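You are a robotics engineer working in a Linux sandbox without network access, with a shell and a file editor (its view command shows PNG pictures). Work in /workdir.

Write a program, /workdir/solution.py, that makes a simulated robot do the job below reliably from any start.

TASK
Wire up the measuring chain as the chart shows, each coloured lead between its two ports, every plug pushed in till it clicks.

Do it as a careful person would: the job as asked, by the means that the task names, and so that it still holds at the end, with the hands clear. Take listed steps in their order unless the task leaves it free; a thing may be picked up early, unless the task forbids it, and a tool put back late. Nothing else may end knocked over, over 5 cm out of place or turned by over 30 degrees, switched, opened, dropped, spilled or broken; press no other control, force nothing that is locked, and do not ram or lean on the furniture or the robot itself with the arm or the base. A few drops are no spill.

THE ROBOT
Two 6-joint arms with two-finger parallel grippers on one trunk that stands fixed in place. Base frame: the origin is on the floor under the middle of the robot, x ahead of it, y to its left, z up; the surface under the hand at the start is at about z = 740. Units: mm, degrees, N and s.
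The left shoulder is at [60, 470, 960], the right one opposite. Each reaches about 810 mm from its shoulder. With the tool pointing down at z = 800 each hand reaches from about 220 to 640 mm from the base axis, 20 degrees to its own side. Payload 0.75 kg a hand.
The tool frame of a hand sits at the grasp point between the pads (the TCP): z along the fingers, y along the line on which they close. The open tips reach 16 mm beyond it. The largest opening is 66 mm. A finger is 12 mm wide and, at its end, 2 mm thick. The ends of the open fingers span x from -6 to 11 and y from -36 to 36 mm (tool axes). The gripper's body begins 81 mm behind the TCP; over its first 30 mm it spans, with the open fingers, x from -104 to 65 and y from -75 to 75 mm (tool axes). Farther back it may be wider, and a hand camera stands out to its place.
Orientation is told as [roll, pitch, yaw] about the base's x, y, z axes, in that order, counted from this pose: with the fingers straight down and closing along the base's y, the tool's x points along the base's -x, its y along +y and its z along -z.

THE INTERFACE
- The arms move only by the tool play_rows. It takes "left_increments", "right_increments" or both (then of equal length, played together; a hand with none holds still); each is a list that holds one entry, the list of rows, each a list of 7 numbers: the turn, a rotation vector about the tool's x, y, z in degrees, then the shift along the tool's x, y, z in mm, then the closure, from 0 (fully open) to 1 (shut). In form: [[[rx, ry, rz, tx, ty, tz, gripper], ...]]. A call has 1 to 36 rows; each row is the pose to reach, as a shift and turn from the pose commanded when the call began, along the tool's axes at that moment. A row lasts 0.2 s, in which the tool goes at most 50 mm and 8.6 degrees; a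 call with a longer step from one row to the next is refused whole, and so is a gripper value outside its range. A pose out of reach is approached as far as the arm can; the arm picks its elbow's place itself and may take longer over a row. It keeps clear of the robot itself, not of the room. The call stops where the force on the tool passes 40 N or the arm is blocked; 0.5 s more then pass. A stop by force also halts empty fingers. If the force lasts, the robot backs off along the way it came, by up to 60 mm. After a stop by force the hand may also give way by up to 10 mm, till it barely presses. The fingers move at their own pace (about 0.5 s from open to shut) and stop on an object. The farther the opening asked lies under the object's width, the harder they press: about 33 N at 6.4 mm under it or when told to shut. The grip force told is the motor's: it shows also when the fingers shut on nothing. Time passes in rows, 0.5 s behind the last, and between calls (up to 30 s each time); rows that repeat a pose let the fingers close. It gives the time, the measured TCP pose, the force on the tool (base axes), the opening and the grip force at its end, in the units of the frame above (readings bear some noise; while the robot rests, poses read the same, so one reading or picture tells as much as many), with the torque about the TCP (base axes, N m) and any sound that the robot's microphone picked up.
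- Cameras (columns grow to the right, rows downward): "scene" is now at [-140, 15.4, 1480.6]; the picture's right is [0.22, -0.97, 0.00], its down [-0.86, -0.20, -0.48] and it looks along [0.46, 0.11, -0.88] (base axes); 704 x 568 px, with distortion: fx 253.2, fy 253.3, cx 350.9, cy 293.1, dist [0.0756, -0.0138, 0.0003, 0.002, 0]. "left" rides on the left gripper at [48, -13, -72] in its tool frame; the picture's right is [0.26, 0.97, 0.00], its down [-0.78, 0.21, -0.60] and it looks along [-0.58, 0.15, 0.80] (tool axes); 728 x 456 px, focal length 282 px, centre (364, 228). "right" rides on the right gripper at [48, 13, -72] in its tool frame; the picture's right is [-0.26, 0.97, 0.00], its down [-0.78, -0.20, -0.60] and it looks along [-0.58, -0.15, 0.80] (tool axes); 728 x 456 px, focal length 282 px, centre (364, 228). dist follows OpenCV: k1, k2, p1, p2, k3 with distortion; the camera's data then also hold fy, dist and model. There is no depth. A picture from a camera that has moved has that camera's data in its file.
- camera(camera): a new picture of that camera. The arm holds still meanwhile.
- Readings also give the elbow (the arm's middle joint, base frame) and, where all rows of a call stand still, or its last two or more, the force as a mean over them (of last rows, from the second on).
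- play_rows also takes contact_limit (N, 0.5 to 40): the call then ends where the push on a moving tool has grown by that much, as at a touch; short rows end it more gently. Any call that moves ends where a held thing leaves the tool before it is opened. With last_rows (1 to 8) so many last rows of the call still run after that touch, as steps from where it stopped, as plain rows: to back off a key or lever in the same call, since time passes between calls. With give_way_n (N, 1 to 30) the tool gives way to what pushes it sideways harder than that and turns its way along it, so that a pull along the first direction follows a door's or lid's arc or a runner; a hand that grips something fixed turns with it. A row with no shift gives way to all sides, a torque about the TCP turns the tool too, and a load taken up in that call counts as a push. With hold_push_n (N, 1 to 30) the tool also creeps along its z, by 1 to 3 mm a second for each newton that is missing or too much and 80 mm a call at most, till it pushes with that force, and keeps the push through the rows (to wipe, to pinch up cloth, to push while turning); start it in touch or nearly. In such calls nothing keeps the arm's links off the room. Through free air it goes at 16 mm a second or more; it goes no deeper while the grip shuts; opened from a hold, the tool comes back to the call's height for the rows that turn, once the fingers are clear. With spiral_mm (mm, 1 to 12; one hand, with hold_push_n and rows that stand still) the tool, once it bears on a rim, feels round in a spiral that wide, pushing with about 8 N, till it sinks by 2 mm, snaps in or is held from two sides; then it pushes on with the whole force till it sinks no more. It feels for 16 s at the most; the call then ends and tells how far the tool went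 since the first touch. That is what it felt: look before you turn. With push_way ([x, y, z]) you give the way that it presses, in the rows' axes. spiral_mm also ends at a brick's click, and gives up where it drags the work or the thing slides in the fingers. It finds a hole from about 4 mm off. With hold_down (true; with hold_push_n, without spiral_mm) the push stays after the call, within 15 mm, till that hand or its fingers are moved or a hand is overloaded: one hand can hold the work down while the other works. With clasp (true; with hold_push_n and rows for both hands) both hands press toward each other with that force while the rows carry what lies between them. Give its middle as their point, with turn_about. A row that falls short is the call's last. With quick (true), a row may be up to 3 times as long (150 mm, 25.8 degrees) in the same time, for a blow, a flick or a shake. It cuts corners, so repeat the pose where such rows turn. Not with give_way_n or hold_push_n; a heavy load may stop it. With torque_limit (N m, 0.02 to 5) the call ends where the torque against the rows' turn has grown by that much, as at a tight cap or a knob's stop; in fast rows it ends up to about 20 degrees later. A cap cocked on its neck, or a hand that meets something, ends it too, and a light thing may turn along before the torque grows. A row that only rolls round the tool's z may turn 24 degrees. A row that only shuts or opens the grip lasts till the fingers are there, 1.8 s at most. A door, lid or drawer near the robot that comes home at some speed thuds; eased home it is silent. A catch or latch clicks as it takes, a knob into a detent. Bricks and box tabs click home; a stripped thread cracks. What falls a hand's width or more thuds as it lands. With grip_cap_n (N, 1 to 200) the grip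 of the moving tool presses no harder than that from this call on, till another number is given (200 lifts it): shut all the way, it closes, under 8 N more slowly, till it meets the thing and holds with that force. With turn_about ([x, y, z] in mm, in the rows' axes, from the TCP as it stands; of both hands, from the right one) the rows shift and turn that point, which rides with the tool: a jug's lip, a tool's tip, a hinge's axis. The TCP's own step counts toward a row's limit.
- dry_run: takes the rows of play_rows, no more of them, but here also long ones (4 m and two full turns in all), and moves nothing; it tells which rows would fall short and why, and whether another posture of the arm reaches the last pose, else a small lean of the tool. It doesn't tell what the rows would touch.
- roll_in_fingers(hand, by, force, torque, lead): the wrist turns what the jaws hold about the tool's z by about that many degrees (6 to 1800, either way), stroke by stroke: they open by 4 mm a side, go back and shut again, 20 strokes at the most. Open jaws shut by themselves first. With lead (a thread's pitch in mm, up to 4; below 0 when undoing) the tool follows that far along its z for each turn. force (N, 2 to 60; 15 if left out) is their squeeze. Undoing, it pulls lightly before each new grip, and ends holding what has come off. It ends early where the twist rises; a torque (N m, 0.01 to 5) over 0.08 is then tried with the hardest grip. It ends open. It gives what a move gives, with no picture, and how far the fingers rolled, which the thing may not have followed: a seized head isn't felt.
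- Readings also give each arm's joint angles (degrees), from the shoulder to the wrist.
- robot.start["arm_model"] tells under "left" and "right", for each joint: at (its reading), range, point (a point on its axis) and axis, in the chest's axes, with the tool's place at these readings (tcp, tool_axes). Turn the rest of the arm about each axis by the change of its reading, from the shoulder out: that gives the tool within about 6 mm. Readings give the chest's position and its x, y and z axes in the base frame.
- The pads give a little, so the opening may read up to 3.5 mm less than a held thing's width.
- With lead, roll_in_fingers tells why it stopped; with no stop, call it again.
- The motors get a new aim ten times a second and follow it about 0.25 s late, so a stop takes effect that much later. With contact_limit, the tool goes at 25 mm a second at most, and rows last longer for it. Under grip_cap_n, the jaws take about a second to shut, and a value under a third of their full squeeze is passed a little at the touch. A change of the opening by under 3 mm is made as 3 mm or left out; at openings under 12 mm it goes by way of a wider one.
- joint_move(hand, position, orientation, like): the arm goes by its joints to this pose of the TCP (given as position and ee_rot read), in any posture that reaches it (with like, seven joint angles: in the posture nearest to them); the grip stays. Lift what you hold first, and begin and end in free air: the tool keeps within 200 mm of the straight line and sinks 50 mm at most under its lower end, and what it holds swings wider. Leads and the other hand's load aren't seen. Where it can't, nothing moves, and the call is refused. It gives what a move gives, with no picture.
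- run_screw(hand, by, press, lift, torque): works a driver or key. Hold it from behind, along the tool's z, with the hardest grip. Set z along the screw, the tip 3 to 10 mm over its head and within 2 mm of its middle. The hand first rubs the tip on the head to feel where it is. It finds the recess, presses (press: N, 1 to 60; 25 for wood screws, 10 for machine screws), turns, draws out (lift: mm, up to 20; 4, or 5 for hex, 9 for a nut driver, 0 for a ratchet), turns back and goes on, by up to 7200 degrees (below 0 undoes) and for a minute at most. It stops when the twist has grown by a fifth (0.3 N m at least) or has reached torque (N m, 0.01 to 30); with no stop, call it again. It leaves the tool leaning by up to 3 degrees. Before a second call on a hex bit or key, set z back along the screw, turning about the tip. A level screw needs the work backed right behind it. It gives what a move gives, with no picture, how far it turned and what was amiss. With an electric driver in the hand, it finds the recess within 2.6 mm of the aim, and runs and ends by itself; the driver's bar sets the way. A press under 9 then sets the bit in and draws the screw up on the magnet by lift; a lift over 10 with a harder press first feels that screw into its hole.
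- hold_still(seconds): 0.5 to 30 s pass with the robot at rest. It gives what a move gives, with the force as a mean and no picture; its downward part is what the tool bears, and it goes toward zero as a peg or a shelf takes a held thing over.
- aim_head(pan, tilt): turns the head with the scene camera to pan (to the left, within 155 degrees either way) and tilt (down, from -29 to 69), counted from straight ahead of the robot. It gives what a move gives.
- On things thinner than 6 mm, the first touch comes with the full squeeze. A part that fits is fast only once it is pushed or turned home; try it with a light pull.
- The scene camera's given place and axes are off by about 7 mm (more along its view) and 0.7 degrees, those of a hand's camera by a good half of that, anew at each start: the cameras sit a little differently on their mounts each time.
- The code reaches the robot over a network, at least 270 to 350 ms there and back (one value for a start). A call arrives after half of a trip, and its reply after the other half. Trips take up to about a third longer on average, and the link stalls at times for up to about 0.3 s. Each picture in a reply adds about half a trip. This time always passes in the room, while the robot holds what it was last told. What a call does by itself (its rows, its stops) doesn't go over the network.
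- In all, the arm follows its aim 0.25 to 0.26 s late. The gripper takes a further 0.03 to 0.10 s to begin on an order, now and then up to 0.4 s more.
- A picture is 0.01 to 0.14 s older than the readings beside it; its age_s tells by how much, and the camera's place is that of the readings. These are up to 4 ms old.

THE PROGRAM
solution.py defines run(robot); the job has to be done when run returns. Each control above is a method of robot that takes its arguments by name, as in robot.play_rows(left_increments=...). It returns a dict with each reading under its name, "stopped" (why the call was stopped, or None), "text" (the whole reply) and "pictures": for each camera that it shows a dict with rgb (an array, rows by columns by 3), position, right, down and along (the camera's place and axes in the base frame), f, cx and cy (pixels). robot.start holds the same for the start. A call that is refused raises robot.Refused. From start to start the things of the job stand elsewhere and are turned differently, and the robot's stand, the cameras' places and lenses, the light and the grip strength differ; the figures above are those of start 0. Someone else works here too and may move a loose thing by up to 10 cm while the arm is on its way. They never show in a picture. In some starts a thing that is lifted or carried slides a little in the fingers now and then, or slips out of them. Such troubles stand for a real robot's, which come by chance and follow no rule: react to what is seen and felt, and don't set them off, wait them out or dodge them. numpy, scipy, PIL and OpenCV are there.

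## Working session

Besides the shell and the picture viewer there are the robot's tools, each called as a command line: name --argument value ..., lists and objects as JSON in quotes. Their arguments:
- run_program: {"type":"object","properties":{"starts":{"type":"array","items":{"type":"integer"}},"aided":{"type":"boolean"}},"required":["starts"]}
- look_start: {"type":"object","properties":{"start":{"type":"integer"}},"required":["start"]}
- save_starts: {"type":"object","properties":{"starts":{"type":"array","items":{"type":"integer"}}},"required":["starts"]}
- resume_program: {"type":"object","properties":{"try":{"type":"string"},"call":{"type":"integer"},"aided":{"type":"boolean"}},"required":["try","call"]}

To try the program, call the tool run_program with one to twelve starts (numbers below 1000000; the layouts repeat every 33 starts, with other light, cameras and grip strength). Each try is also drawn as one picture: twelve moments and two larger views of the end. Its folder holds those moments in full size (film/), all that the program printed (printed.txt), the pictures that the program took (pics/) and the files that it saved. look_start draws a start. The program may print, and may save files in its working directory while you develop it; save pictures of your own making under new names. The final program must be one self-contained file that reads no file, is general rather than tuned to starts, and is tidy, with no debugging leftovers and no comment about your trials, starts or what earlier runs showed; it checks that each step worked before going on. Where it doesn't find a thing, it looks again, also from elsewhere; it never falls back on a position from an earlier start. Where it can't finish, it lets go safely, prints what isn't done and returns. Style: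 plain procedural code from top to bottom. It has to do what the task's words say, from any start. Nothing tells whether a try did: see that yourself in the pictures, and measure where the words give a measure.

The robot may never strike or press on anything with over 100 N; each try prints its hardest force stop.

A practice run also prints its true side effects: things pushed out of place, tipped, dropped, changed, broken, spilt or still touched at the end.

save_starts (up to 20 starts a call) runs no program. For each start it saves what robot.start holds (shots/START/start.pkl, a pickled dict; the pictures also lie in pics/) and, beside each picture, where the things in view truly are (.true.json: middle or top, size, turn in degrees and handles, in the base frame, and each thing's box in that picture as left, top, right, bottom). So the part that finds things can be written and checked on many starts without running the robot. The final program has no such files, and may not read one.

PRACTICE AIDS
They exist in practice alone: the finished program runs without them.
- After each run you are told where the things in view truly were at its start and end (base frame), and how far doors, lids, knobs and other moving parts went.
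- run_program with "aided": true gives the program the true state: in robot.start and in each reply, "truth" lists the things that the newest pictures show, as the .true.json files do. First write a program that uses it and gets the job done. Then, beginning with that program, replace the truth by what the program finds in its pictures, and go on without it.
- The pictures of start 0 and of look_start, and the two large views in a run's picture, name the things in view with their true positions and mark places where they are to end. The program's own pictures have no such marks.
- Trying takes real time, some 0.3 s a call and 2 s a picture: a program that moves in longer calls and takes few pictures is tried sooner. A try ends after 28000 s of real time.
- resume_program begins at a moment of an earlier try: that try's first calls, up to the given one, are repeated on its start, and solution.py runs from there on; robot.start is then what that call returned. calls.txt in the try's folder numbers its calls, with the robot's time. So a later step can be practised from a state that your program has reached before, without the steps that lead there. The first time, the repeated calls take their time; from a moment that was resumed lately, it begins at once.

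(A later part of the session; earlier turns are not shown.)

View /workdir/v/a.png

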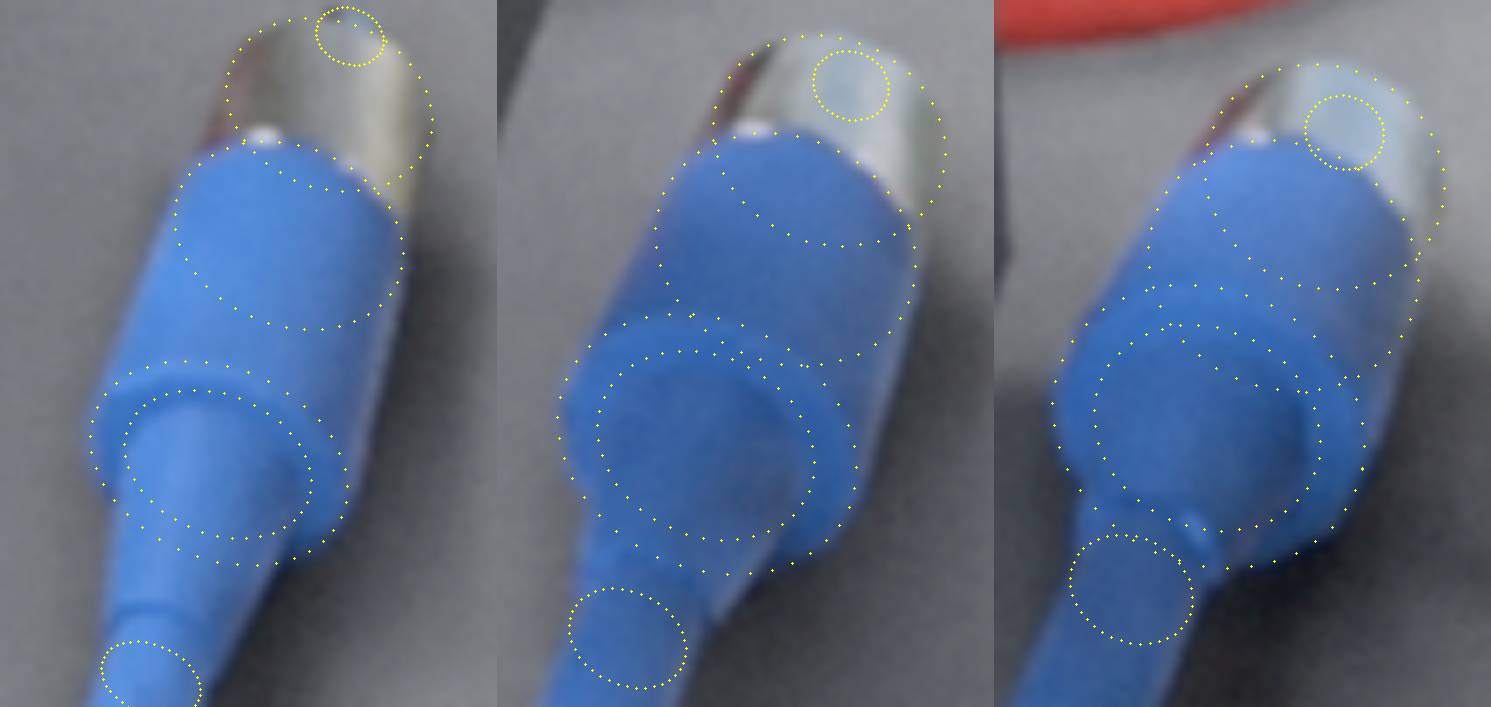

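```bash
cd /workdir; ls; ls src runs; cat build.sh; cat src/10_base.py src/15_room.py src/20_motion.py
```

```text
__pycache__
build.sh
core.py
design.py
dev.py
fitarm.py
fitarm2.py
fitarm3.py
geo.py
geo2.py
geo3.py
kin.py
mont.py
pics
rec.py
runs
sfm.py
shots
solution.py
src
start0
t1.py
t2.py
t3.py
t4.py
t5.py
t6.py
t7.py
t8.py
t_cal.py
v
runs:
003_start0
004_start0
005_start0
005_start19
005_start32
006_start4
007_start0
007_start10
007_start22
007_start24
008_start0
009_start0
010_start0
011_start0
012_start0
013_start0
014_start0
015_start0
016_start0
017_start0

src:
10_base.py
15_room.py
20_motion.py
30_row.py
35_survey.py
40_plugs.py
cat src/[0-9]*.py > core.py
"""Wire up the measuring chain: five coaxial leads, ten plugs, two arms."""
import cv2
import numpy as np
from scipy.optimize import least_squares
from scipy.spatial.transform import Rotation

HANDS = ("left", "right")
SIDE = {"left": 1.0, "right": -1.0}
OTHER = {"left": "right", "right": "left"}
UP = np.array([0.0, 0.0, 1.0])

# The arm: link lengths, and how far each joint trails its aim through friction (degrees).
UPPER_ARM, FOREARM, HAND_LENGTH = 305.94, 300.0, 200.0
FULL_OPENING = 66.0

# Corners of a finger in tool axes, tip first; y counts from the pad's face.
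FINGER = np.array([[x, y, z] for z, xs, ys in ((16, (-1.7, 8.5), (0, 2.2)), (-39.5, (-24, 18.5), (2, 18)), (-53.5, (-31, 25), (3, 24)),
                                               (-78, (-31, 21), (4, 24))) for x in xs for y in ys], float)

# The instruments from left to right with their heights. The row's frame has its origin on the
# table in the middle of the front faces: x into the boxes, y to the left, z up.
TABLE_Z = 740.0
BOXES = {"mains network": 122, "high pass filter": 80, "pulse limiter": 80,
         "preamplifier": 85, "step attenuator": 82, "test receiver": 132}
BOX_PITCH, BOX_WIDTH, BOX_DEPTH = 140.0, 120.0, 160.0
BOX_Y = {name: (2.5 - i) * BOX_PITCH for i, name in enumerate(BOXES)}
PORT_OFFSET, PORT_HEIGHT = 31.0, 40.0
PORTS = np.array([[0.0, y + side * PORT_OFFSET, PORT_HEIGHT] for y in BOX_Y.values() for side in (1, -1)])

state = {}


# ---------------------------------------------------------------- geometry

def unit(v):
    return v / np.linalg.norm(v, axis=-1, keepdims=True)


def turn(axis, degrees):
    """Rotation about the x (0), y (1) or z (2) axis."""
    c, s = np.cos(np.radians(degrees)), np.sin(np.radians(degrees))
    j, k = (axis + 1) % 3, (axis + 2) % 3
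    matrix = np.eye(3)
    matrix[j, j], matrix[k, k], matrix[k, j], matrix[j, k] = c, c, s, -s
    return matrix


def tool_axes(yaw, lean, roll=0.0):
    """Axes of a tool that faces along yaw, its fingers leaning forward, rolled about that heading."""
    return turn(2, yaw) @ turn(0, roll) @ turn(1, -lean) @ np.diag([-1.0, 1.0, -1.0])


def from_rotvec(degrees):
    return cv2.Rodrigues(np.radians(np.asarray(degrees, float)))[0]


def to_rotvec(matrix):
    return Rotation.from_matrix(matrix).as_rotvec(degrees=True)


def shoulder(hand):
    return np.array([60.0, 470.0 * SIDE[hand], 960.0])


def forward(hand, q):
    """Place and axes of the tool at the joint angles q."""
    upper = turn(2, q[0]) @ turn(1, q[1])
    fore = upper @ turn(1, q[2])
    axes = fore @ turn(2, q[3]) @ turn(1, q[4]) @ turn(2, q[5])
    return shoulder(hand) + UPPER_ARM * upper[:, 2] + FOREARM * fore[:, 2] + HAND_LENGTH * axes[:, 2], axes


def inverse(hand, place, axes):
    """Joint angles, elbow up, that give this place and axes."""
    w = place - HAND_LENGTH * axes[:, 2] - shoulder(hand)
    bend = np.arccos(np.clip((w @ w - UPPER_ARM ** 2 - FOREARM ** 2) / (2 * UPPER_ARM * FOREARM), -1, 1))
    lift = np.arctan2(np.hypot(w[0], w[1]), w[2]) - np.arctan2(FOREARM * np.sin(bend), UPPER_ARM + FOREARM * np.cos(bend))
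    arm = np.degrees([np.arctan2(w[1], w[0]), lift, bend])
    m = (turn(2, arm[0]) @ turn(1, arm[1] + arm[2])).T @ axes
    wrist = np.degrees([np.arctan2(m[1, 2], m[0, 2]), np.arccos(np.clip(m[2, 2], -1, 1)), np.arctan2(m[2, 1], -m[2, 0])])
    return np.concatenate([arm, wrist])


def from_row(points, row=None):
    x, y, yaw = state["row"] if row is None else row
    return np.asarray(points, float) @ turn(2, yaw).T + [x, y, TABLE_Z]


def to_row(points):
    x, y, yaw = state["row"]
    return (np.asarray(points, float) - [x, y, TABLE_Z]) @ turn(2, yaw)


# ---------------------------------------------------------------- readings and pictures

def read_pose(hand):
    """Place and axes of the tool as the motors tell them."""
    roll, pitch, yaw = state["reply"][hand + "_ee_rot"]
    return np.array(state["reply"][hand + "_position"], float), turn(2, yaw) @ turn(1, pitch) @ turn(0, roll) @ tool_axes(0, 0)


def corrected(hand, joints, errors=None):
    """True place and axes of the tool at these motor angles.

    errors: six joint offsets, the camera's shift and turn on its mount, the shoulder's shift."""
    errors = state["errors"][hand] if errors is None else errors
    place, axes = forward(hand, joints + errors[:6])
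    return place + errors[12:], axes


def motor_angles(hand, place, axes):
    errors = state["errors"][hand]
    return inverse(hand, place - errors[12:], axes) - errors[:6]


def read_joints(hand):
    return inverse(hand, *read_pose(hand))


def true_pose(hand):
    return corrected(hand, read_joints(hand))


def picture_axes(picture):
    u, _, vt = np.linalg.svd(np.array([picture["right"], picture["down"], picture["along"]], float).T)
    return u @ vt


def camera_on_tool(hand, errors=None):
    errors = state["errors"][hand] if errors is None else errors
    place, axes = state["mount"][hand]
    return place + errors[6:9], from_rotvec(errors[9:12]) @ axes


def camera_pose(view, errors=None):
    """Place and axes of the camera that took a view."""
    if view["camera"] == "scene":
        return view["place"], view["axes"]
    place, axes = corrected(view["camera"], view["joints"], errors)
    offset, tilt = camera_on_tool(view["camera"], errors)
    return place + axes @ offset, axes @ tilt


def project(view, points, pose=None):
    """Pixels at which points appear; points behind the camera land far outside."""
    place, axes = camera_pose(view) if pose is None else pose
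    local = (points - place) @ axes
    flat = local[..., :2] / np.maximum(local[..., 2:], 1e-3)
    if view["dist"] is not None:
        r2 = np.minimum(np.sum(flat ** 2, axis=-1, keepdims=True), 4.0)
        flat = flat * (1 + view["dist"][0] * r2 + view["dist"][1] * r2 ** 2)
    return np.clip(flat * view["f"] + view["centre"], -3e4, 3e4)


def sample(image, pixels):
    """Values of an image at an array of pixel positions, zero outside it."""
    grid = np.asarray(pixels, np.float32)
    shape = grid.shape[:-1]
    grid = grid.reshape(-1, shape[-1], 2)
    parts = [cv2.remap(image, grid[i:i + 30000], None, cv2.INTER_LINEAR) for i in range(0, len(grid), 30000)]
    return np.concatenate(parts).reshape(shape + image.shape[2:])


def make_view(camera, picture):
    view = {"camera": camera, "rgb": np.asarray(picture["rgb"], np.uint8), "f": picture["f"], "dist": picture.get("dist"),
            "centre": np.array([picture["cx"], picture["cy"]]) - 0.5}
    if camera == "scene":
        view.update(place=np.array(picture["position"], float), axes=picture_axes(picture))
    else:
        view.update(joints=read_joints(camera), opening=state["reply"][camera + "_width"])
    return view


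def look(camera):
    return make_view(camera, state["robot"].camera(camera=camera)["pictures"][camera])


def begin(robot):
    state.clear()
    state.update(robot=robot, reply=robot.start, errors={}, mount={}, aim={}, goal={}, closure={}, grey={}, sightings=[])
    for hand in HANDS:
        place, axes = read_pose(hand)
        picture = robot.start["pictures"].get(hand) or robot.camera(camera=hand)["pictures"][hand]
        state["mount"][hand] = (axes.T @ (np.array(picture["position"]) - place), axes.T @ picture_axes(picture))
        state["errors"][hand] = np.zeros(15)
        state["aim"][hand] = (place, axes)
        state["goal"][hand] = np.zeros(6)
        state["goal"][hand] = present_pose(hand)
        state["closure"][hand] = 0.0


# ---------------------------------------------------------------- keeping clear

def frame_points(corners, spacing=14.0):
    """Points along the edges of a solid with eight corners, ordered as nested loops over its three axes."""
    edges = [(i, i | bit) for i in range(8) for bit in (1, 2, 4) if not i & bit]
    return np.concatenate([np.linspace(corners[i], corners[j], int(np.linalg.norm(corners[i] - corners[j]) / spacing) + 2) for i, j in edges])


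def block_points(xs, ys, zs):
    return frame_points(np.array([[x, y, z] for x in xs for y in ys for z in zs], float))


FINGER_POINTS = np.concatenate([frame_points(FINGER[i:i + 8], 10.0) for i in (0, 4, 8)])
PALM_POINTS = np.concatenate([block_points((-31, 21), (-76, 76), (-110, -78)), block_points((-104, -30), (-22, 22), (-125, -84)),
                              block_points((-124, -60), (-22, 22), (-142, -100)), block_points((20, 65), (-26, 26), (-104, -76)),
                              block_points((-38, 38), (-42, 42), (-215, -110))])
STAND_EDGE, STAND_TOP = 160.0, 834.0


def finger_points(opening):
    points = FINGER_POINTS + [0, opening / 2, 0]
    return np.concatenate([points, points * [1, -1, 1]])


def room_distance(points):
    """Distance of each point from the instruments, the chart and the robot's stand."""
    local = to_row(points)
    number = np.clip(np.round(2.5 - local[..., 1] / BOX_PITCH), 0, 5).astype(int)
    distance = np.hypot(np.maximum(points[..., 0] - STAND_EDGE, 0), np.maximum(points[..., 2] - STAND_TOP, 0))
    for index in (number, np.maximum(number - 1, 0), np.minimum(number + 1, 5)):
        gaps = [-local[..., 0], np.abs(local[..., 1] - (2.5 - index) * BOX_PITCH) - BOX_WIDTH / 2, local[..., 2] - np.array(list(BOXES.values()))[index]]
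        distance = np.minimum(distance, np.linalg.norm(np.maximum(gaps, 0), axis=0))
    return np.minimum(distance, 190 - local[..., 0])


def clearance(hand, joints, opening):
    """Least distance of the hand and the forearm from the fixed things; the fingers may come down to the table."""
    place, axes = corrected(hand, joints)
    palm = PALM_POINTS @ axes.T + place
    fingers = finger_points(opening) @ axes.T + place
    elbow = shoulder(hand) + UPPER_ARM * (turn(2, joints[0]) @ turn(1, joints[1]))[:, 2]
    forearm = np.linspace(place - HAND_LENGTH * axes[:, 2], elbow, 8)
    place, axes = forward(hand, joints)
    believed = np.concatenate([PALM_POINTS, finger_points(FULL_OPENING)]) @ axes.T + place
    guard = np.maximum(believed[:, 0] - STAND_EDGE, believed[:, 2] - STAND_TOP).min() - 10
    return min(room_distance(np.concatenate([palm, fingers])).min(), palm[:, 2].min() - TABLE_Z - 20, room_distance(forearm).min() - 45, guard)


# ---------------------------------------------------------------- moving
# A pose is [x, y, z, yaw, lean, roll] of the true tool.

LAG_RISING = np.array([0.28, 0.36, 0.45, 0.0, 0.0, 0.0])
LAG_FALLING = np.array([-0.24, -0.70, -0.32, 0.0, 0.0, 0.0])
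JOINT_LOW = np.array([-150.0, -88.0, 16.0, -160.0, 16.0, -171.0])
JOINT_HIGH = np.array([150.0, 79.0, 163.0, 160.0, 122.0, 171.0])


def pose_joints(hand, pose):
    return motor_angles(hand, pose[:3], tool_axes(*pose[3:]))


def present_pose(hand):
    place, axes = true_pose(hand)
    yaw, roll, pitch = Rotation.from_matrix(axes @ tool_axes(0, 0)).as_euler("ZXY", degrees=True)
    return np.array([*place, yaw + 360 * np.round((state["goal"][hand][3] - yaw) / 360), -pitch, roll])


def reachable(hand, pose, spare=0.0):
    q = pose_joints(hand, pose)
    return bool(np.all(q > JOINT_LOW + spare) and np.all(q < JOINT_HIGH - spare))


def play(hand, aims, closure=None, **options):
    """Send motor poses as rows; returns why the robot did not play them all, or None."""
    robot = state["robot"]
    if closure is not None:
        state["closure"][hand] = closure
    for first in range(0, len(aims), 36):
        place, axes = state["aim"][hand]
        part = aims[first:first + 36]
        rows = [[*map(float, to_rotvec(axes.T @ a)), *map(float, axes.T @ (p - place)), float(state["closure"][hand])] for p, a in part]
        reply = state["reply"] = robot.play_rows(**{hand + "_increments": [rows]}, **options)
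        state["aim"][hand] = part[-1]
        short = "out of reach" in reply["text"]
        if short or reply["stopped"]:
            state["aim"][hand] = read_pose(hand)
            if not reply["stopped"]:
                state["reply"] = robot.joint_move(hand=hand, position=reply[hand + "_position"], orientation=reply[hand + "_ee_rot"],
                                                  like=reply[hand + "_joint angles"])
            state["goal"][hand] = present_pose(hand)
            return reply["stopped"] or "out of reach"
    return None


def straight_path(hand, poses, step, swing):
    """Joint angles along straight lines through the poses."""
    path = []
    for a, b in zip(poses, poses[1:]):
        count = int(np.ceil(max(np.linalg.norm(b[:3] - a[:3]) / step, np.sum(np.abs(b[3:] - a[3:])) / swing, 1)))
        path += [pose_joints(hand, a + (b - a) * k / count) for k in range(1, count + 1)]
    return path


def joint_path(hand, poses, step, swing):
    """Joint angles that change evenly from pose to pose."""
    path = []
    for a, b in zip(poses, poses[1:]):
        start, end = pose_joints(hand, a), pose_joints(hand, b)
        count = int(np.ceil(max(np.linalg.norm(b[:3] - a[:3]) / step, np.max(np.abs(end - start)) / swing, 1)))
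        path += [start + (end - start) * k / count for k in range(1, count + 1)]
    return path


def follow(hand, path, rest=2, closure=None, **options):
    """Go along joint angles, each joint aiming ahead by what friction holds it back."""
    follower = read_joints(hand)
    lag = np.clip(inverse(hand, *state["aim"][hand]) - follower, 1.6 * LAG_FALLING, 1.6 * LAG_RISING)
    aims, last = [], state["aim"][hand]
    for joints in path:
        lag = np.where(joints - follower > 0.06, np.maximum(lag, LAG_RISING), np.where(joints - follower < -0.06, np.minimum(lag, LAG_FALLING), lag))
        follower = np.where(np.abs(joints - follower) > 0.06, joints, follower)
        place, axes = forward(hand, joints + lag)
        rotvec = to_rotvec(last[1].T @ axes)
        count = int(np.ceil(max(np.linalg.norm(place - last[0]) / 48, np.linalg.norm(rotvec) / 8.3, 1)))
        aims += [(last[0] + (place - last[0]) * k / count, last[1] @ from_rotvec(rotvec * k / count)) for k in range(1, count + 1)]
        last = aims[-1]
    return play(hand, aims + [last] * rest, closure, **options)


def move(hand, *poses, step=30.0, swing=7.0, route=straight_path, **options):
    poses = [state["goal"][hand]] + [np.array(pose, float) for pose in poses]
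    state["goal"][hand] = poses[-1]
    return follow(hand, route(hand, poses, step, swing), **options)


def settle(hand, pose, tolerance=1.0, **options):
    """Move to a pose and correct until the tool is within the tolerance of it."""
    for _ in range(4):
        stopped = move(hand, pose, **options)
        if stopped or np.linalg.norm(true_pose(hand)[0] - pose[:3]) < tolerance:
            return stopped
    return None


def set_grip(hand, opening):
    return play(hand, [state["aim"][hand]] * 2, 1 - opening / FULL_OPENING)


def row_pose(x, y, z, yaw, lean, roll=0.0):
    return np.array([*from_row([x, y, z]), yaw + state["row"][2], lean, roll])


def parking_pose(hand):
    return np.array([270.0, 440.0 * SIDE[hand], 1010.0, -20.0 * SIDE[hand], 10.0, 0.0])
```

```bash
cd /workdir; cat src/30_row.py src/35_survey.py
```

```text
# ---------------------------------------------------------------- the instruments and their ports

def hue_map(rgb, hue, width):
    """How well each pixel shows a strong colour of this hue, from 0 to 1."""
    hsv = cv2.cvtColor(rgb.astype(np.float32) / 255, cv2.COLOR_RGB2HSV)
    off = np.abs((hsv[..., 0] - hue + 180) % 360 - 180)
    return (np.clip(2 - 2 * off / width, 0, 1) * np.clip(hsv[..., 1] * 5 - 1.5, 0, 1) * (hsv[..., 2] > 0.08)).astype(np.float32)


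def find_row(view):
    """Rough pose of the row from its orange and teal boxes in a scene view, and how well they fit."""
    maps = {"pulse limiter": hue_map(view["rgb"], 24, 18), "preamplifier": hue_map(view["rgb"], 187, 22)}
    across = np.linspace(-54, 54, 7)
    inside = np.array([[0, y, z] for y in across for z in (5, 12, 20, 75)] + [[x, y, 82] for y in across for x in (30, 55)])
    outside = np.array([[-x, y, 0] for y in across for x in (5, 12, 20, 40)] + [[0, y, z] for y in (-76, -66, 66, 76) for z in (5, 20, 40)])
    best, fit = np.array([520.0, 0.0, 0.0]), 0.0
    for reach, step, yaws in ((200, 8, (-12, -6, 0, 6, 12)), (12, 1.5, (-3, 0, 3))):
        span = np.arange(-reach, reach + 1, step)
        shifts = np.array([[x, y, 0.0] for x in span for y in span])
        start, fit = best, -np.inf
        for yaw in yaws:
            score = -0.01 * abs(start[2] + yaw)
            for name, colour in maps.items():
                for points, weight in ((inside, 0.5), (outside, -0.5)):
                    placed = from_row(points + [0, BOX_Y[name], 0], start + [0, 0, yaw]) + shifts[:, None]
                    score = score + weight * sample(colour, project(view, placed)).mean(axis=1)
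            if score.max() > fit:
                best, fit = start + shifts[score.argmax()] + [0, 0, yaw], score.max()
    return best, fit


def ring_response(patch, scale):
    """How much the surroundings of each pixel of a square-on patch look like a port's rings and dot."""
    smooth = cv2.GaussianBlur(np.log(patch.astype(np.float32) + 25), (0, 0), 0.3 * scale)
    slope = (cv2.Sobel(smooth, -1, 1, 0) + 1j * cv2.Sobel(smooth, -1, 0, 1)) * scale / 8
    strength = np.sum(np.abs(slope) ** 2, axis=2)
    field = np.sum(slope ** 2, axis=2) / (strength + 0.05 * np.sqrt(strength) + 0.002)
    span = np.arange(-int(13 * scale), int(13 * scale) + 1) / scale
    offset = span[None, :] + 1j * span[:, None]
    parts = []
    for radii in ((3.3,), (7.5, 10.5)):
        weight = sum(np.exp(-0.5 * ((np.abs(offset) - r) / 0.7) ** 2) for r in radii)
        kernel = weight / weight.sum() * np.exp(2j * np.angle(offset))
        parts.append(cv2.filter2D(field.real.astype(np.float32), -1, kernel.real) + cv2.filter2D(field.imag.astype(np.float32), -1, kernel.imag))
    return np.sqrt(np.maximum(parts[0], 0) * np.maximum(parts[1], 0))


def find_rings(view, centre, half_width, half_height, scale):
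    """Ports in a window on the front faces, as points of the row's frame, best first."""
    y, z = np.meshgrid(np.arange(-half_width, half_width, 1 / scale), np.arange(-half_height, half_height, 1 / scale))
    grid = centre + np.dstack([0 * y, y, z])
    response = ring_response(sample(view["rgb"], project(view, from_row(grid))), scale)
    peaks = (response == cv2.dilate(response, np.ones((15, 15)))) & (response > 0.27)
    margin = int(10 * scale)
    found = []
    for i, j in np.argwhere(peaks[margin:-margin, margin:-margin]) + margin:
        shift = [(a - c) / (2 * (a - 2 * b + c) - 1e-9) for a, b, c in (response[i, j - 1:j + 2], response[i - 1:i + 2, j])]
        found.append((response[i, j], grid[i, j] + np.array([0, *shift]) / scale))
    return [point for _, point in sorted(found, key=lambda item: -item[0])]


def ports_in_sight(view):
    place = to_row(camera_pose(view)[0])
    pixels = project(view, from_row(PORTS))
    inside = np.all((pixels > 15) & (pixels < np.array(view["rgb"].shape[1::-1]) - 15), axis=1)
    distance = np.linalg.norm(PORTS - place, axis=1)
    return np.flatnonzero(inside & (distance < 380) & (-place[0] > 0.5 * distance))


def add_sighting(view, pairs):
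    if pairs:
        numbers, points = zip(*pairs)
        state["sightings"].append({"camera": view["camera"], "joints": view["joints"], "f": view["f"], "dist": None, "centre": view["centre"],
                                   "ports": np.array(numbers), "pixels": project(view, from_row(points))})
    return len(pairs)


def sight_ports_roughly(view):
    """Match the rings in a view with the ports while the arm's offsets are still unknown."""
    rings = np.array(find_rings(view, np.array([0, to_row(camera_pose(view)[0])[1], PORT_HEIGHT]), 260, 80, 2.0)[:12]).reshape(-1, 3)
    seen, model = rings[:, 1] + 1j * rings[:, 2], PORTS[:, 1] + 1j * PORTS[:, 2]
    best, best_score = [], 2.0
    for a, b in ((a, b) for a in seen for b in seen if b.real < a.real - 40):
        for i in np.flatnonzero(np.abs(model - a) < 65):
            for j in np.flatnonzero(np.abs(model[:] - b) < 65):
                gain = (model[j] - model[i]) / (b - a)
                if abs(gain - 1) > 0.25:
                    continue
                miss = np.abs((model[i] + gain * (seen - a))[:, None] - model)
                score = np.sum(np.maximum(1 - (miss.min(axis=1) / 5) ** 2, 0)) - abs(gain - 1)
                if score > best_score:
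                    best_score, best = score, [(row.argmin(), ring) for row, ring in zip(miss, rings) if row.min() < 5]
    return add_sighting(view, best)


def sight_ports(view, reach):
    """Measure the ports of a view, each within reach of where it is expected."""
    pairs = []
    for number in ports_in_sight(view):
        pairs += [(number, ring) for ring in find_rings(view, PORTS[number], reach + 12, reach + 12, 3.0)[:1]]
    return add_sighting(view, pairs)


ERROR_SPREAD = np.array([1.2, 0.6, 0.6, 3.5, 1.5, 3.5, 2.0, 2.0, 2.0, 0.3, 0.3, 0.3, 3.0, 3.0, 3.0])


def calibrate():
    """Fit the row's pose, the joints' offsets and the cameras' mounts to all sightings; returns the typical miss in pixels."""
    def misses(x):
        errors = dict(zip(HANDS, (x[3:18], x[18:])))
        return np.concatenate([np.zeros((0, 2))] + [project(s, from_row(PORTS[s["ports"]], x[:3]), camera_pose(s, errors[s["camera"]])) - s["pixels"]
                                                    for s in state["sightings"]])

    def residuals(x, weights):
        return np.concatenate([(misses(x) * weights).ravel(), (x[:3] - state["rough row"]) / [12, 12, 2], x[3:] / np.tile(ERROR_SPREAD, 2)])

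    x = np.concatenate([state["row"]] + [state["errors"][hand] for hand in HANDS])
    for tolerance in (20.0, 3.0, 1.0):
        weights = 2 / np.sqrt(1 + np.sum(misses(x) ** 2, axis=1, keepdims=True) / tolerance ** 2)
        x = least_squares(residuals, x, args=(weights,), method="lm", max_nfev=60).x
    state["row"], state["errors"] = x[:3], dict(zip(HANDS, (x[3:18], x[18:])))
    return float(np.median(np.linalg.norm(misses(x), axis=1)))


# Views for the left hand (the right one's are mirrored): distance from the faces, y, height, yaw, lean, roll.
FIRST_VIEWS = [(150, 300, 130, -10, 50, 0), (140, 200, 170, 10, 35, 0), (150, 120, 110, -10, 50, 0)]
SURVEY_VIEWS = [(150, 125, 80, -60, 15, 20), (120, 100, 110, -30, 0, 20), (65, 100, 110, -15, 45, 0), (70, 125, 65, 45, 15, -20),
                (150, 200, 170, 60, 45, 20), (120, 225, 140, 45, 0, 0), (65, 275, 110, 30, 45, 20), (70, 300, 65, -30, 15, 20),
                (120, 275, 140, -30, 45, -20), (65, 375, 140, 0, 30, 0)]


def survey_pose(hand, distance, y, height, yaw, lean, roll):
    side = SIDE[hand]
    pose = row_pose(-distance, side * y - state["row"][1], height, side * yaw, lean, side * roll)
    while not reachable(hand, pose, 4) and abs(pose[1]) < 450:
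        pose[1] += 15 * side
    return pose


def find_instruments():
    for pan, tilt in ((0, 50), (15, 42), (-15, 58)):
        state["reply"] = state["robot"].aim_head(pan=pan, tilt=tilt)
        row, fit = find_row(look("scene"))
        if fit > 0.5:
            state["row"] = state["rough row"] = row
            return True
    return False


def survey(hand):
    """Learn where this hand and its camera truly are from pictures of the ports; tells whether that worked."""
    views = []
    for numbers in FIRST_VIEWS:
        move(hand, survey_pose(hand, *numbers), route=joint_path, rest=3)
        views.append(look(hand))
    known = list(state["sightings"])
    if sum(sight_ports_roughly(view) > 0 for view in views) < 2:
        move(hand, parking_pose(hand), route=joint_path)
        return False
    calibrate()
    for numbers in SURVEY_VIEWS:
        move(hand, survey_pose(hand, *numbers), route=joint_path, rest=3)
        views.append(look(hand))
        sight_ports(views[-1], 12)
        calibrate()
    state["sightings"] = known
    count = sum(sight_ports(view, 3) for view in views)
    miss = calibrate()
    move(hand, parking_pose(hand), route=joint_path)
    return count >= 20 and miss < 0.8
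```

```bash
cd /workdir; cat src/40_plugs.py rec.py solution.py mont.py
```

```text
# ---------------------------------------------------------------- seeing plugs
# A plug is [x, y, z, yaw, pitch]: the middle of its coloured body and the way its pin points.

HUES = {"red": (2, 17), "yellow": (50, 20), "green": (132, 42), "blue": (220, 26), "white": None}
BODY_RADIUS, BODY_HALF, SLEEVE_END, PIN_END, CONE_END = 7.5, 9.5, 21.5, 29.5, -20.5


def heading(plug):
    return turn(2, plug[3]) @ turn(1, -plug[4]) @ [1.0, 0, 0]


def make_plug(place, way):
    return np.array([*place, np.degrees(np.arctan2(way[1], way[0])), np.degrees(np.arcsin(np.clip(way[2], -1, 1)))])


def finger_mask(view, margin=2.0):
    """Pixels that the camera's own fingers may cover."""
    mask = np.zeros(view["rgb"].shape[:2], np.uint8)
    if view["camera"] != "scene":
        for side in (1, -1):
            for piece in (FINGER[:8], FINGER[4:12]):
                grown = piece + margin * np.sign(piece - piece.mean(axis=0))
                corners = (grown + [0, view["opening"] / 2, 0]) * [1, side, 1]
                pixels = project(view, corners, camera_on_tool(view["camera"]))
                cv2.fillConvexPoly(mask, cv2.convexHull(np.clip(pixels, -3000, 3000).astype(np.int32)), 1)
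    return mask


def open_table(view):
    """Pixels that show the table in front of the row, or what lies on it."""
    if "table" not in view:
        x, y = np.meshgrid(np.arange(-270.0, -2, 6), np.arange(-540.0, 560, 6))
        points = from_row(np.dstack([x, y, 0 * x]))
        mask = np.zeros(view["rgb"].shape[:2], np.uint8)
        pixels = project(view, points)
        quads = np.stack([pixels[:-1, :-1], pixels[1:, :-1], pixels[1:, 1:], pixels[:-1, 1:]], axis=2).reshape(-1, 4, 2)
        for quad in quads[np.all(np.abs(quads - view["centre"]) < 600, axis=(1, 2))]:
            cv2.fillConvexPoly(mask, quad.round().astype(np.int32), 1)
        view["table"] = mask & (1 - finger_mask(view))
    return view["table"]


def balanced(view):
    """The picture, scaled so that the table is grey with the value 1."""
    if "balanced" not in view:
        pixels = view["rgb"][open_table(view) > 0]
        if len(pixels) > 3000:
            state["grey"][view["camera"]] = np.median(pixels, axis=0) + 1.0
        view["balanced"] = (view["rgb"] / state["grey"].get(view["camera"], np.full(3, 90.0))).astype(np.float32)
    return view["balanced"]


def colour_strength(image, colour):
    """Rises with the share of the lead's colour in a pixel of a balanced picture."""
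    high, low = image.max(axis=-1), image.min(axis=-1)
    if HUES[colour] is None:
        return np.maximum(low - 1.5 * (high - low), 0)
    hue, width = HUES[colour]
    off = np.abs((cv2.cvtColor(image, cv2.COLOR_RGB2HSV)[..., 0] - hue + 180) % 360 - 180)
    return (high - low) * np.clip(2.5 - 2.5 * off / width, 0, 1)


def colour_share(image, colour, scale):
    """From 0 to 1: whether a pixel of a balanced top view shows the lead."""
    strength = colour_strength(image, colour)
    if HUES[colour] is not None:
        return np.clip((strength / (image.max(axis=-1) + 0.15) - 0.22) / 0.2, 0, 1)
    size = int(36 * scale) | 1
    ground = cv2.medianBlur(np.clip(image.mean(axis=-1) * 80, 0, 255).astype(np.uint8), size) / np.float32(80)
    return np.clip((strength / np.maximum(ground, 0.6) - 1.25) / 0.35, 0, 1)


def top_view(view, middle, half_x, half_y, height=BODY_RADIUS):
    """A view laid flat over the table at 1 mm a pixel: the points, the balanced colours and where they are valid."""
    x, y = np.meshgrid(np.arange(-half_x, half_x + 1.0), np.arange(-half_y, half_y + 1.0))
    points = np.dstack([x + middle[0], y + middle[1], 0 * x + TABLE_Z + height])
    place, axes = camera_pose(view)
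    pixels = project(view, points)
    sight = points - place
    steep = -sight[..., 2] > 0.4 * np.linalg.norm(sight, axis=-1)
    free = sample((1 - finger_mask(view)).astype(np.float32), pixels) > 0.99
    return points, sample(balanced(view), pixels), free & steep & (to_row(points)[..., 0] < -7)


def plug_templates(yaw):
    """Weights on a top view for the body, the cone with the cord, the flanks and the sleeve."""
    x, y = np.meshgrid(np.arange(-34.0, 35), np.arange(-34.0, 35))
    along = x * np.cos(np.radians(yaw)) + y * np.sin(np.radians(yaw))
    aside = np.abs(y * np.cos(np.radians(yaw)) - x * np.sin(np.radians(yaw)))
    parts = [(np.abs(along) < 8) & (aside < 6.5), (along < -10) & (along > -25) & (aside < 2.5),
             ((np.abs(along) < 10) & (aside > 10.5) & (aside < 14)) | ((along < -15) & (along > -25) & (aside > 7.5) & (aside < 12)),
             (along > 13.5) & (along < 26) & (aside < 7)]
    return [(part / part.sum()).astype(np.float32) for part in parts]


def spot_plugs(view, colour, middle, half_x, half_y):
    """Plugs of a colour that lie on the table in a view, as (score, plug), best first."""
    points, image, valid = top_view(view, middle, half_x, half_y)
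    share = (colour_share(image, colour, 1.0) * valid).astype(np.float32)
    thick = cv2.blur(share, (11, 11)) * (cv2.blur(valid.astype(np.float32), (21, 21)) > 0.9)
    padded, seen = np.pad(share, 46), np.pad(valid.astype(np.float32), 46)
    found = []
    while thick.max() > 0.6 and len(found) < 8:
        i, j = np.unravel_index(thick.argmax(), thick.shape)
        cv2.circle(thick, (int(j), int(i)), 13, 0, -1)
        window, best = padded[i:i + 93, j:j + 93], (-1.0, None)
        for yaw in range(0, 360, 10):
            body, cone, flanks, sleeve = plug_templates(yaw)
            score = cv2.matchTemplate(window, body + 0.5 * cone - 0.6 * flanks - 0.5 * sleeve, cv2.TM_CCORR) - 0.5
            score -= 0.5 * (1 - cv2.matchTemplate(seen[i:i + 93, j:j + 93], sleeve, cv2.TM_CCORR))
            k, m = np.unravel_index(score.argmax(), score.shape)
            if score[k, m] > best[0]:
                best = (float(score[k, m]), np.array([*(points[i, j] + [m - 12, k - 12, 0]), yaw, 0.0]))
        found.append(best)
    kept = []
    for score, plug in sorted(found, key=lambda item: -item[0]):
        if score > 0.45 and all(np.linalg.norm(plug[:3] - other[:3]) > 13 for _, other in kept):
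            kept.append((score, plug))
    return kept


def outline(plug, eye, from_behind):
    """Points on the edge of a plug's coloured part as seen from eye, and points just inside of them."""
    way = heading(plug)
    toward = eye - plug[:3]
    near = toward - way * (toward @ way)
    distance = np.linalg.norm(near)
    near /= distance
    side = np.cross(way, near)
    limit = np.degrees(np.arccos(min(BODY_RADIUS / distance, 0.9)))
    rows = [(s, BODY_RADIUS, a * limit, 0, -1) for s in (-7.5, -4.5, -1.5, 1.5, 4.5, 7.5) for a in (1, -1)]
    rows += [(BODY_HALF, BODY_RADIUS, a, -1, 0) for a in np.linspace(-60, 60, 9)]
    if from_behind:
        rows += [(-BODY_HALF - 0.3, BODY_RADIUS - 0.4, a * b, 0, -1) for b in (100, 110, 120) for a in (1, -1)]
    else:
        rows += [(-BODY_HALF, BODY_RADIUS - 0.3, a * b, 1, 0) for b in (50, 60, 70) for a in (1, -1)]
    rows += [(s, np.interp(s, (CONE_END, -BODY_HALF), (3.1, 5.2)), a * 92, 0, -1) for s in (-16.5, -18, -19.5) for a in (1, -1)]
    s, r, angle, ds, dr = np.array(rows).T[:, :, None]
    out = np.cos(np.radians(angle)) * near + np.sin(np.radians(angle)) * side
    along = np.where(ds * ds + (s < -BODY_HALF) * (s > -11) > 0, np.cross(way, out), way)
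    points = plug[:3] + s * way + r * out
    return points, points + 0.5 * along, points + 0.5 * (ds * way + dr * out)


def edge_matches(view, pose, colour, plug, reach):
    """Where the picture shows the outline's edges: normals, their offsets along these, weights."""
    from_behind = (pose[0] - plug[:3]) @ heading(plug) < -BODY_HALF
    pixels, ahead, inner = (project(view, points, pose) for points in outline(plug, pose[0], from_behind))
    normals = unit(ahead - pixels)[:, ::-1] * [1, -1]
    normals *= np.sign(np.sum(normals * (pixels - inner), axis=1, keepdims=True))
    span = max(reach * view["f"] / np.linalg.norm(pose[0] - plug[:3]), 1.5)
    steps = np.arange(-span - 3, span + 3.01, 0.25)
    tangents = normals[:, ::-1] * [1, -1]
    lines = pixels[:, None] + steps[:, None] * normals[:, None]
    profile = colour_strength(sum(sample(balanced(view), lines + k * tangents[:, None]) for k in (-1, 0, 1)) / 3, colour)
    profile = cv2.GaussianBlur(profile, (0, 1), 2.5)
    fall = (profile[:, :-8] - profile[:, 8:])[:, 8:-8]
    best = np.argmax(fall * (1 - 0.4 * (steps[12:-12] / span) ** 2), axis=1)
    index = np.arange(len(best))
    inside, outside = profile[index, best + 2], profile[index, best + 22]
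    clear = (inside - outside > 0.3 * inside + 0.08) & (best > 0) & (best < fall.shape[1] - 1)
    clear &= np.all((lines[index, best + 12] > 4) & (lines[index, best + 12] < 2 * view["centre"] - 4), axis=1)
    hidden = sample(finger_mask(view, 0.3).astype(np.float32), lines[index, best + 18]) > 0.5
    return from_behind, normals, np.sum(normals * pixels, axis=1) + steps[best + 12], (clear & ~hidden) * 1.0


def fit_plug(views, colour, plug, prior, reaches=(3.5, 2.0, 1.2, 0.8), poses=None):
    """Refine a plug by its outline; prior gives further residuals. Returns it with the share of the outline that was found."""
    poses = [camera_pose(view) for view in views] if poses is None else poses

    def misses(x, matches):
        return np.concatenate([np.sum(project(view, outline(x, pose[0], behind)[0], pose) * normals, axis=1) - offsets
                               for view, pose, (behind, normals, offsets, _) in zip(views, poses, matches)])

    for reach in reaches:
        matches = [edge_matches(view, pose, colour, plug, reach) for view, pose in zip(views, poses)]
        found = weights = np.concatenate([match[3] for match in matches])
        for _ in range(2):
            plug = least_squares(lambda x: np.concatenate([misses(x, matches) * weights / 0.7, prior(x)]), plug, method="lm", max_nfev=30).x
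            weights = found / np.sqrt(1 + (misses(plug, matches) / max(0.7, 0.6 * reach)) ** 2)
    return plug, float(np.mean(found * (np.abs(misses(plug, matches)) < 1.3)))


def lying(plug, spread=1.0):
    """Prior for a plug that rests on the table or on a cord."""
    return lambda x: (x - [*plug[:2], TABLE_Z + BODY_RADIUS, plug[3], 0]) / [8, 8, 1.5 * spread, 15, 3 * spread]


# development recorder: keeps every view with the calibration and the truth
import pickle,copy,cv2,numpy as np,time
def install(core,robot,save_rgb=True):
    np.set_printoptions(suppress=True,linewidth=190,precision=2)
    log=[];look=core['look'];state=core['state'];last={}
    class R:
        Refused=robot.Refused;start=robot.start;n=0
        def __getattr__(s,k):
            def f(**kw):
                r=getattr(robot,k)(**kw);R.n+=1
                if 'truth' in r: last['truth']=r['truth']
                if k not in('camera','dry_run'):
                    x=[l for l in r['text'].split('\n') if not l.startswith(('right_','left_','chest','head','time','left joints','right joints','stops so far'))]
                    if x or k=='joint_move': print('   #',R.n,k,x)
                return r
            return f
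    def look2(c):
        v=look(c);w=dict(v);w['rgb']=cv2.imencode('.png',v['rgb'],[cv2.IMWRITE_PNG_COMPRESSION,1])[1]
        log.append(dict(view=w,call=R.n,tag=last.get('tag'),truth=last.get('truth'),reply={k:x for k,x in state['reply'].items() if k not in('pictures','truth')},
            state=copy.deepcopy({k:x for k,x in state.items() if k not in('robot','reply','sightings') and 'view' not in k})))
        return v
    core['look']=look2
    play=core['play'];moves=[]
    def play2(hand,aims,*a,**k):
        r=play(hand,aims,*a,**k)
        moves.append(dict(hand=hand,call=R.n,tag=last.get('tag'),aim=core['inverse'](hand,*state['aim'][hand]),q=core['read_joints'](hand),goal=state['goal'][hand].copy(),stop=r,errors=state['errors'][hand].copy(),
            reply={k:x for k,x in state['reply'].items() if k.startswith(hand+'_') or k in('time','heard')}))
        return r
    core['play']=play2
    def save(): pickle.dump(moves,open('moves.pkl','wb'));pickle.dump(log,open('log.pkl','wb'));pickle.dump({k:x for k,x in state.items() if k not in('robot','reply')},open('state.pkl','wb'))
    return R(),last,save
def load(folder):
    L=pickle.load(open(folder+'/log.pkl','rb'))
    for e in L: e['view']['rgb']=cv2.imdecode(e['view']['rgb'],1)
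    return L
def resume(core,robot,folder,call,base=None):
    e=[e for e in load('/workdir/runs/'+folder) if e['call']==call][0]
    assert 'left_position' not in robot.start or abs(robot.start['time']-e['reply']['time'])<5
    type(robot).n=base or call;st=core['state'];st.clear();st.update(e['state']);st.update(robot=robot,reply=e['reply'],sightings=[]);return e
import sys; sys.path.insert(0,'/workdir')
import core,rec
from core import *
K=np.array([77,288,284,50,110,30.])
def jac(h,q,pt):
    f=lambda q:(lambda pa:pa[0]+pa[1]@pt)(corrected(h,q))
    return np.array([(f(q+np.eye(6)[i]*1e-3)-f(q))/1000/np.radians(1e-3) for i in range(6)]).T
def run(robot):
    robot,last,save=rec.install(vars(core),robot)
    rec.resume(vars(core),robot,'015_start0',36,89)
    h='left';L=32
    a0=tool_axes(0,L);tip=a0.T@(np.array([3.5+29.5,0,-11.9]))
    X=turn(2,state['row'][2])[:,0];port=PORTS[6]+[0,.3,.4]
    def where():
        p,a=true_pose(h);return to_row(p+a@tip)-port
    def go(qs,rest=2,**k): return core.play(h,[forward(h,q) for q in qs]+[forward(h,qs[-1])]*rest,**k)
    q=read_joints(h);dq=np.degrees(jac(h,q,tip).T@X/K);print(dq,forward(h,q+dq)[0]-forward(h,q)[0])
    def back():
        print('  ->',where(),state['reply'][h+'_force'],state['reply']['time'])
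        go(list(np.linspace(inverse(h,*state['aim'][h]),q,8)))
    print('slow');go([q+dq*f for f in np.arange(1,34,1.)]);back()
    print('medium');go([q+dq*f for f in np.arange(3,34,3.)]);back()
    print('steps')
    for f in range(10,36,3):
        st=go([q+dq*(f-1.5),q+dq*f],2);print(f,where(),state['reply'][h+'_force'])
        if st:break
    back()
    print('hold');way=true_pose(h)[1].T@X
    go([q+dq*f for f in np.arange(2,25,2.)],10,hold_push_n=28,push_way=way.tolist());print('  ->',where(),state['reply'][h+'_force'],state['reply']['time'])
    core.look(h)
    save()
    print('.'*3000)
import cv2,sys,numpy as np
def mont(ims,cols,name):
    h=max(i.shape[0] for i in ims);w=max(i.shape[1] for i in ims)
    rows=(len(ims)+cols-1)//cols
    o=np.zeros((rows*h,cols*w,3),np.uint8)
    for k,i in enumerate(ims):
        o[k//cols*h:k//cols*h+i.shape[0],k%cols*w:k%cols*w+i.shape[1]]=i
    cv2.imwrite(name,o)
```

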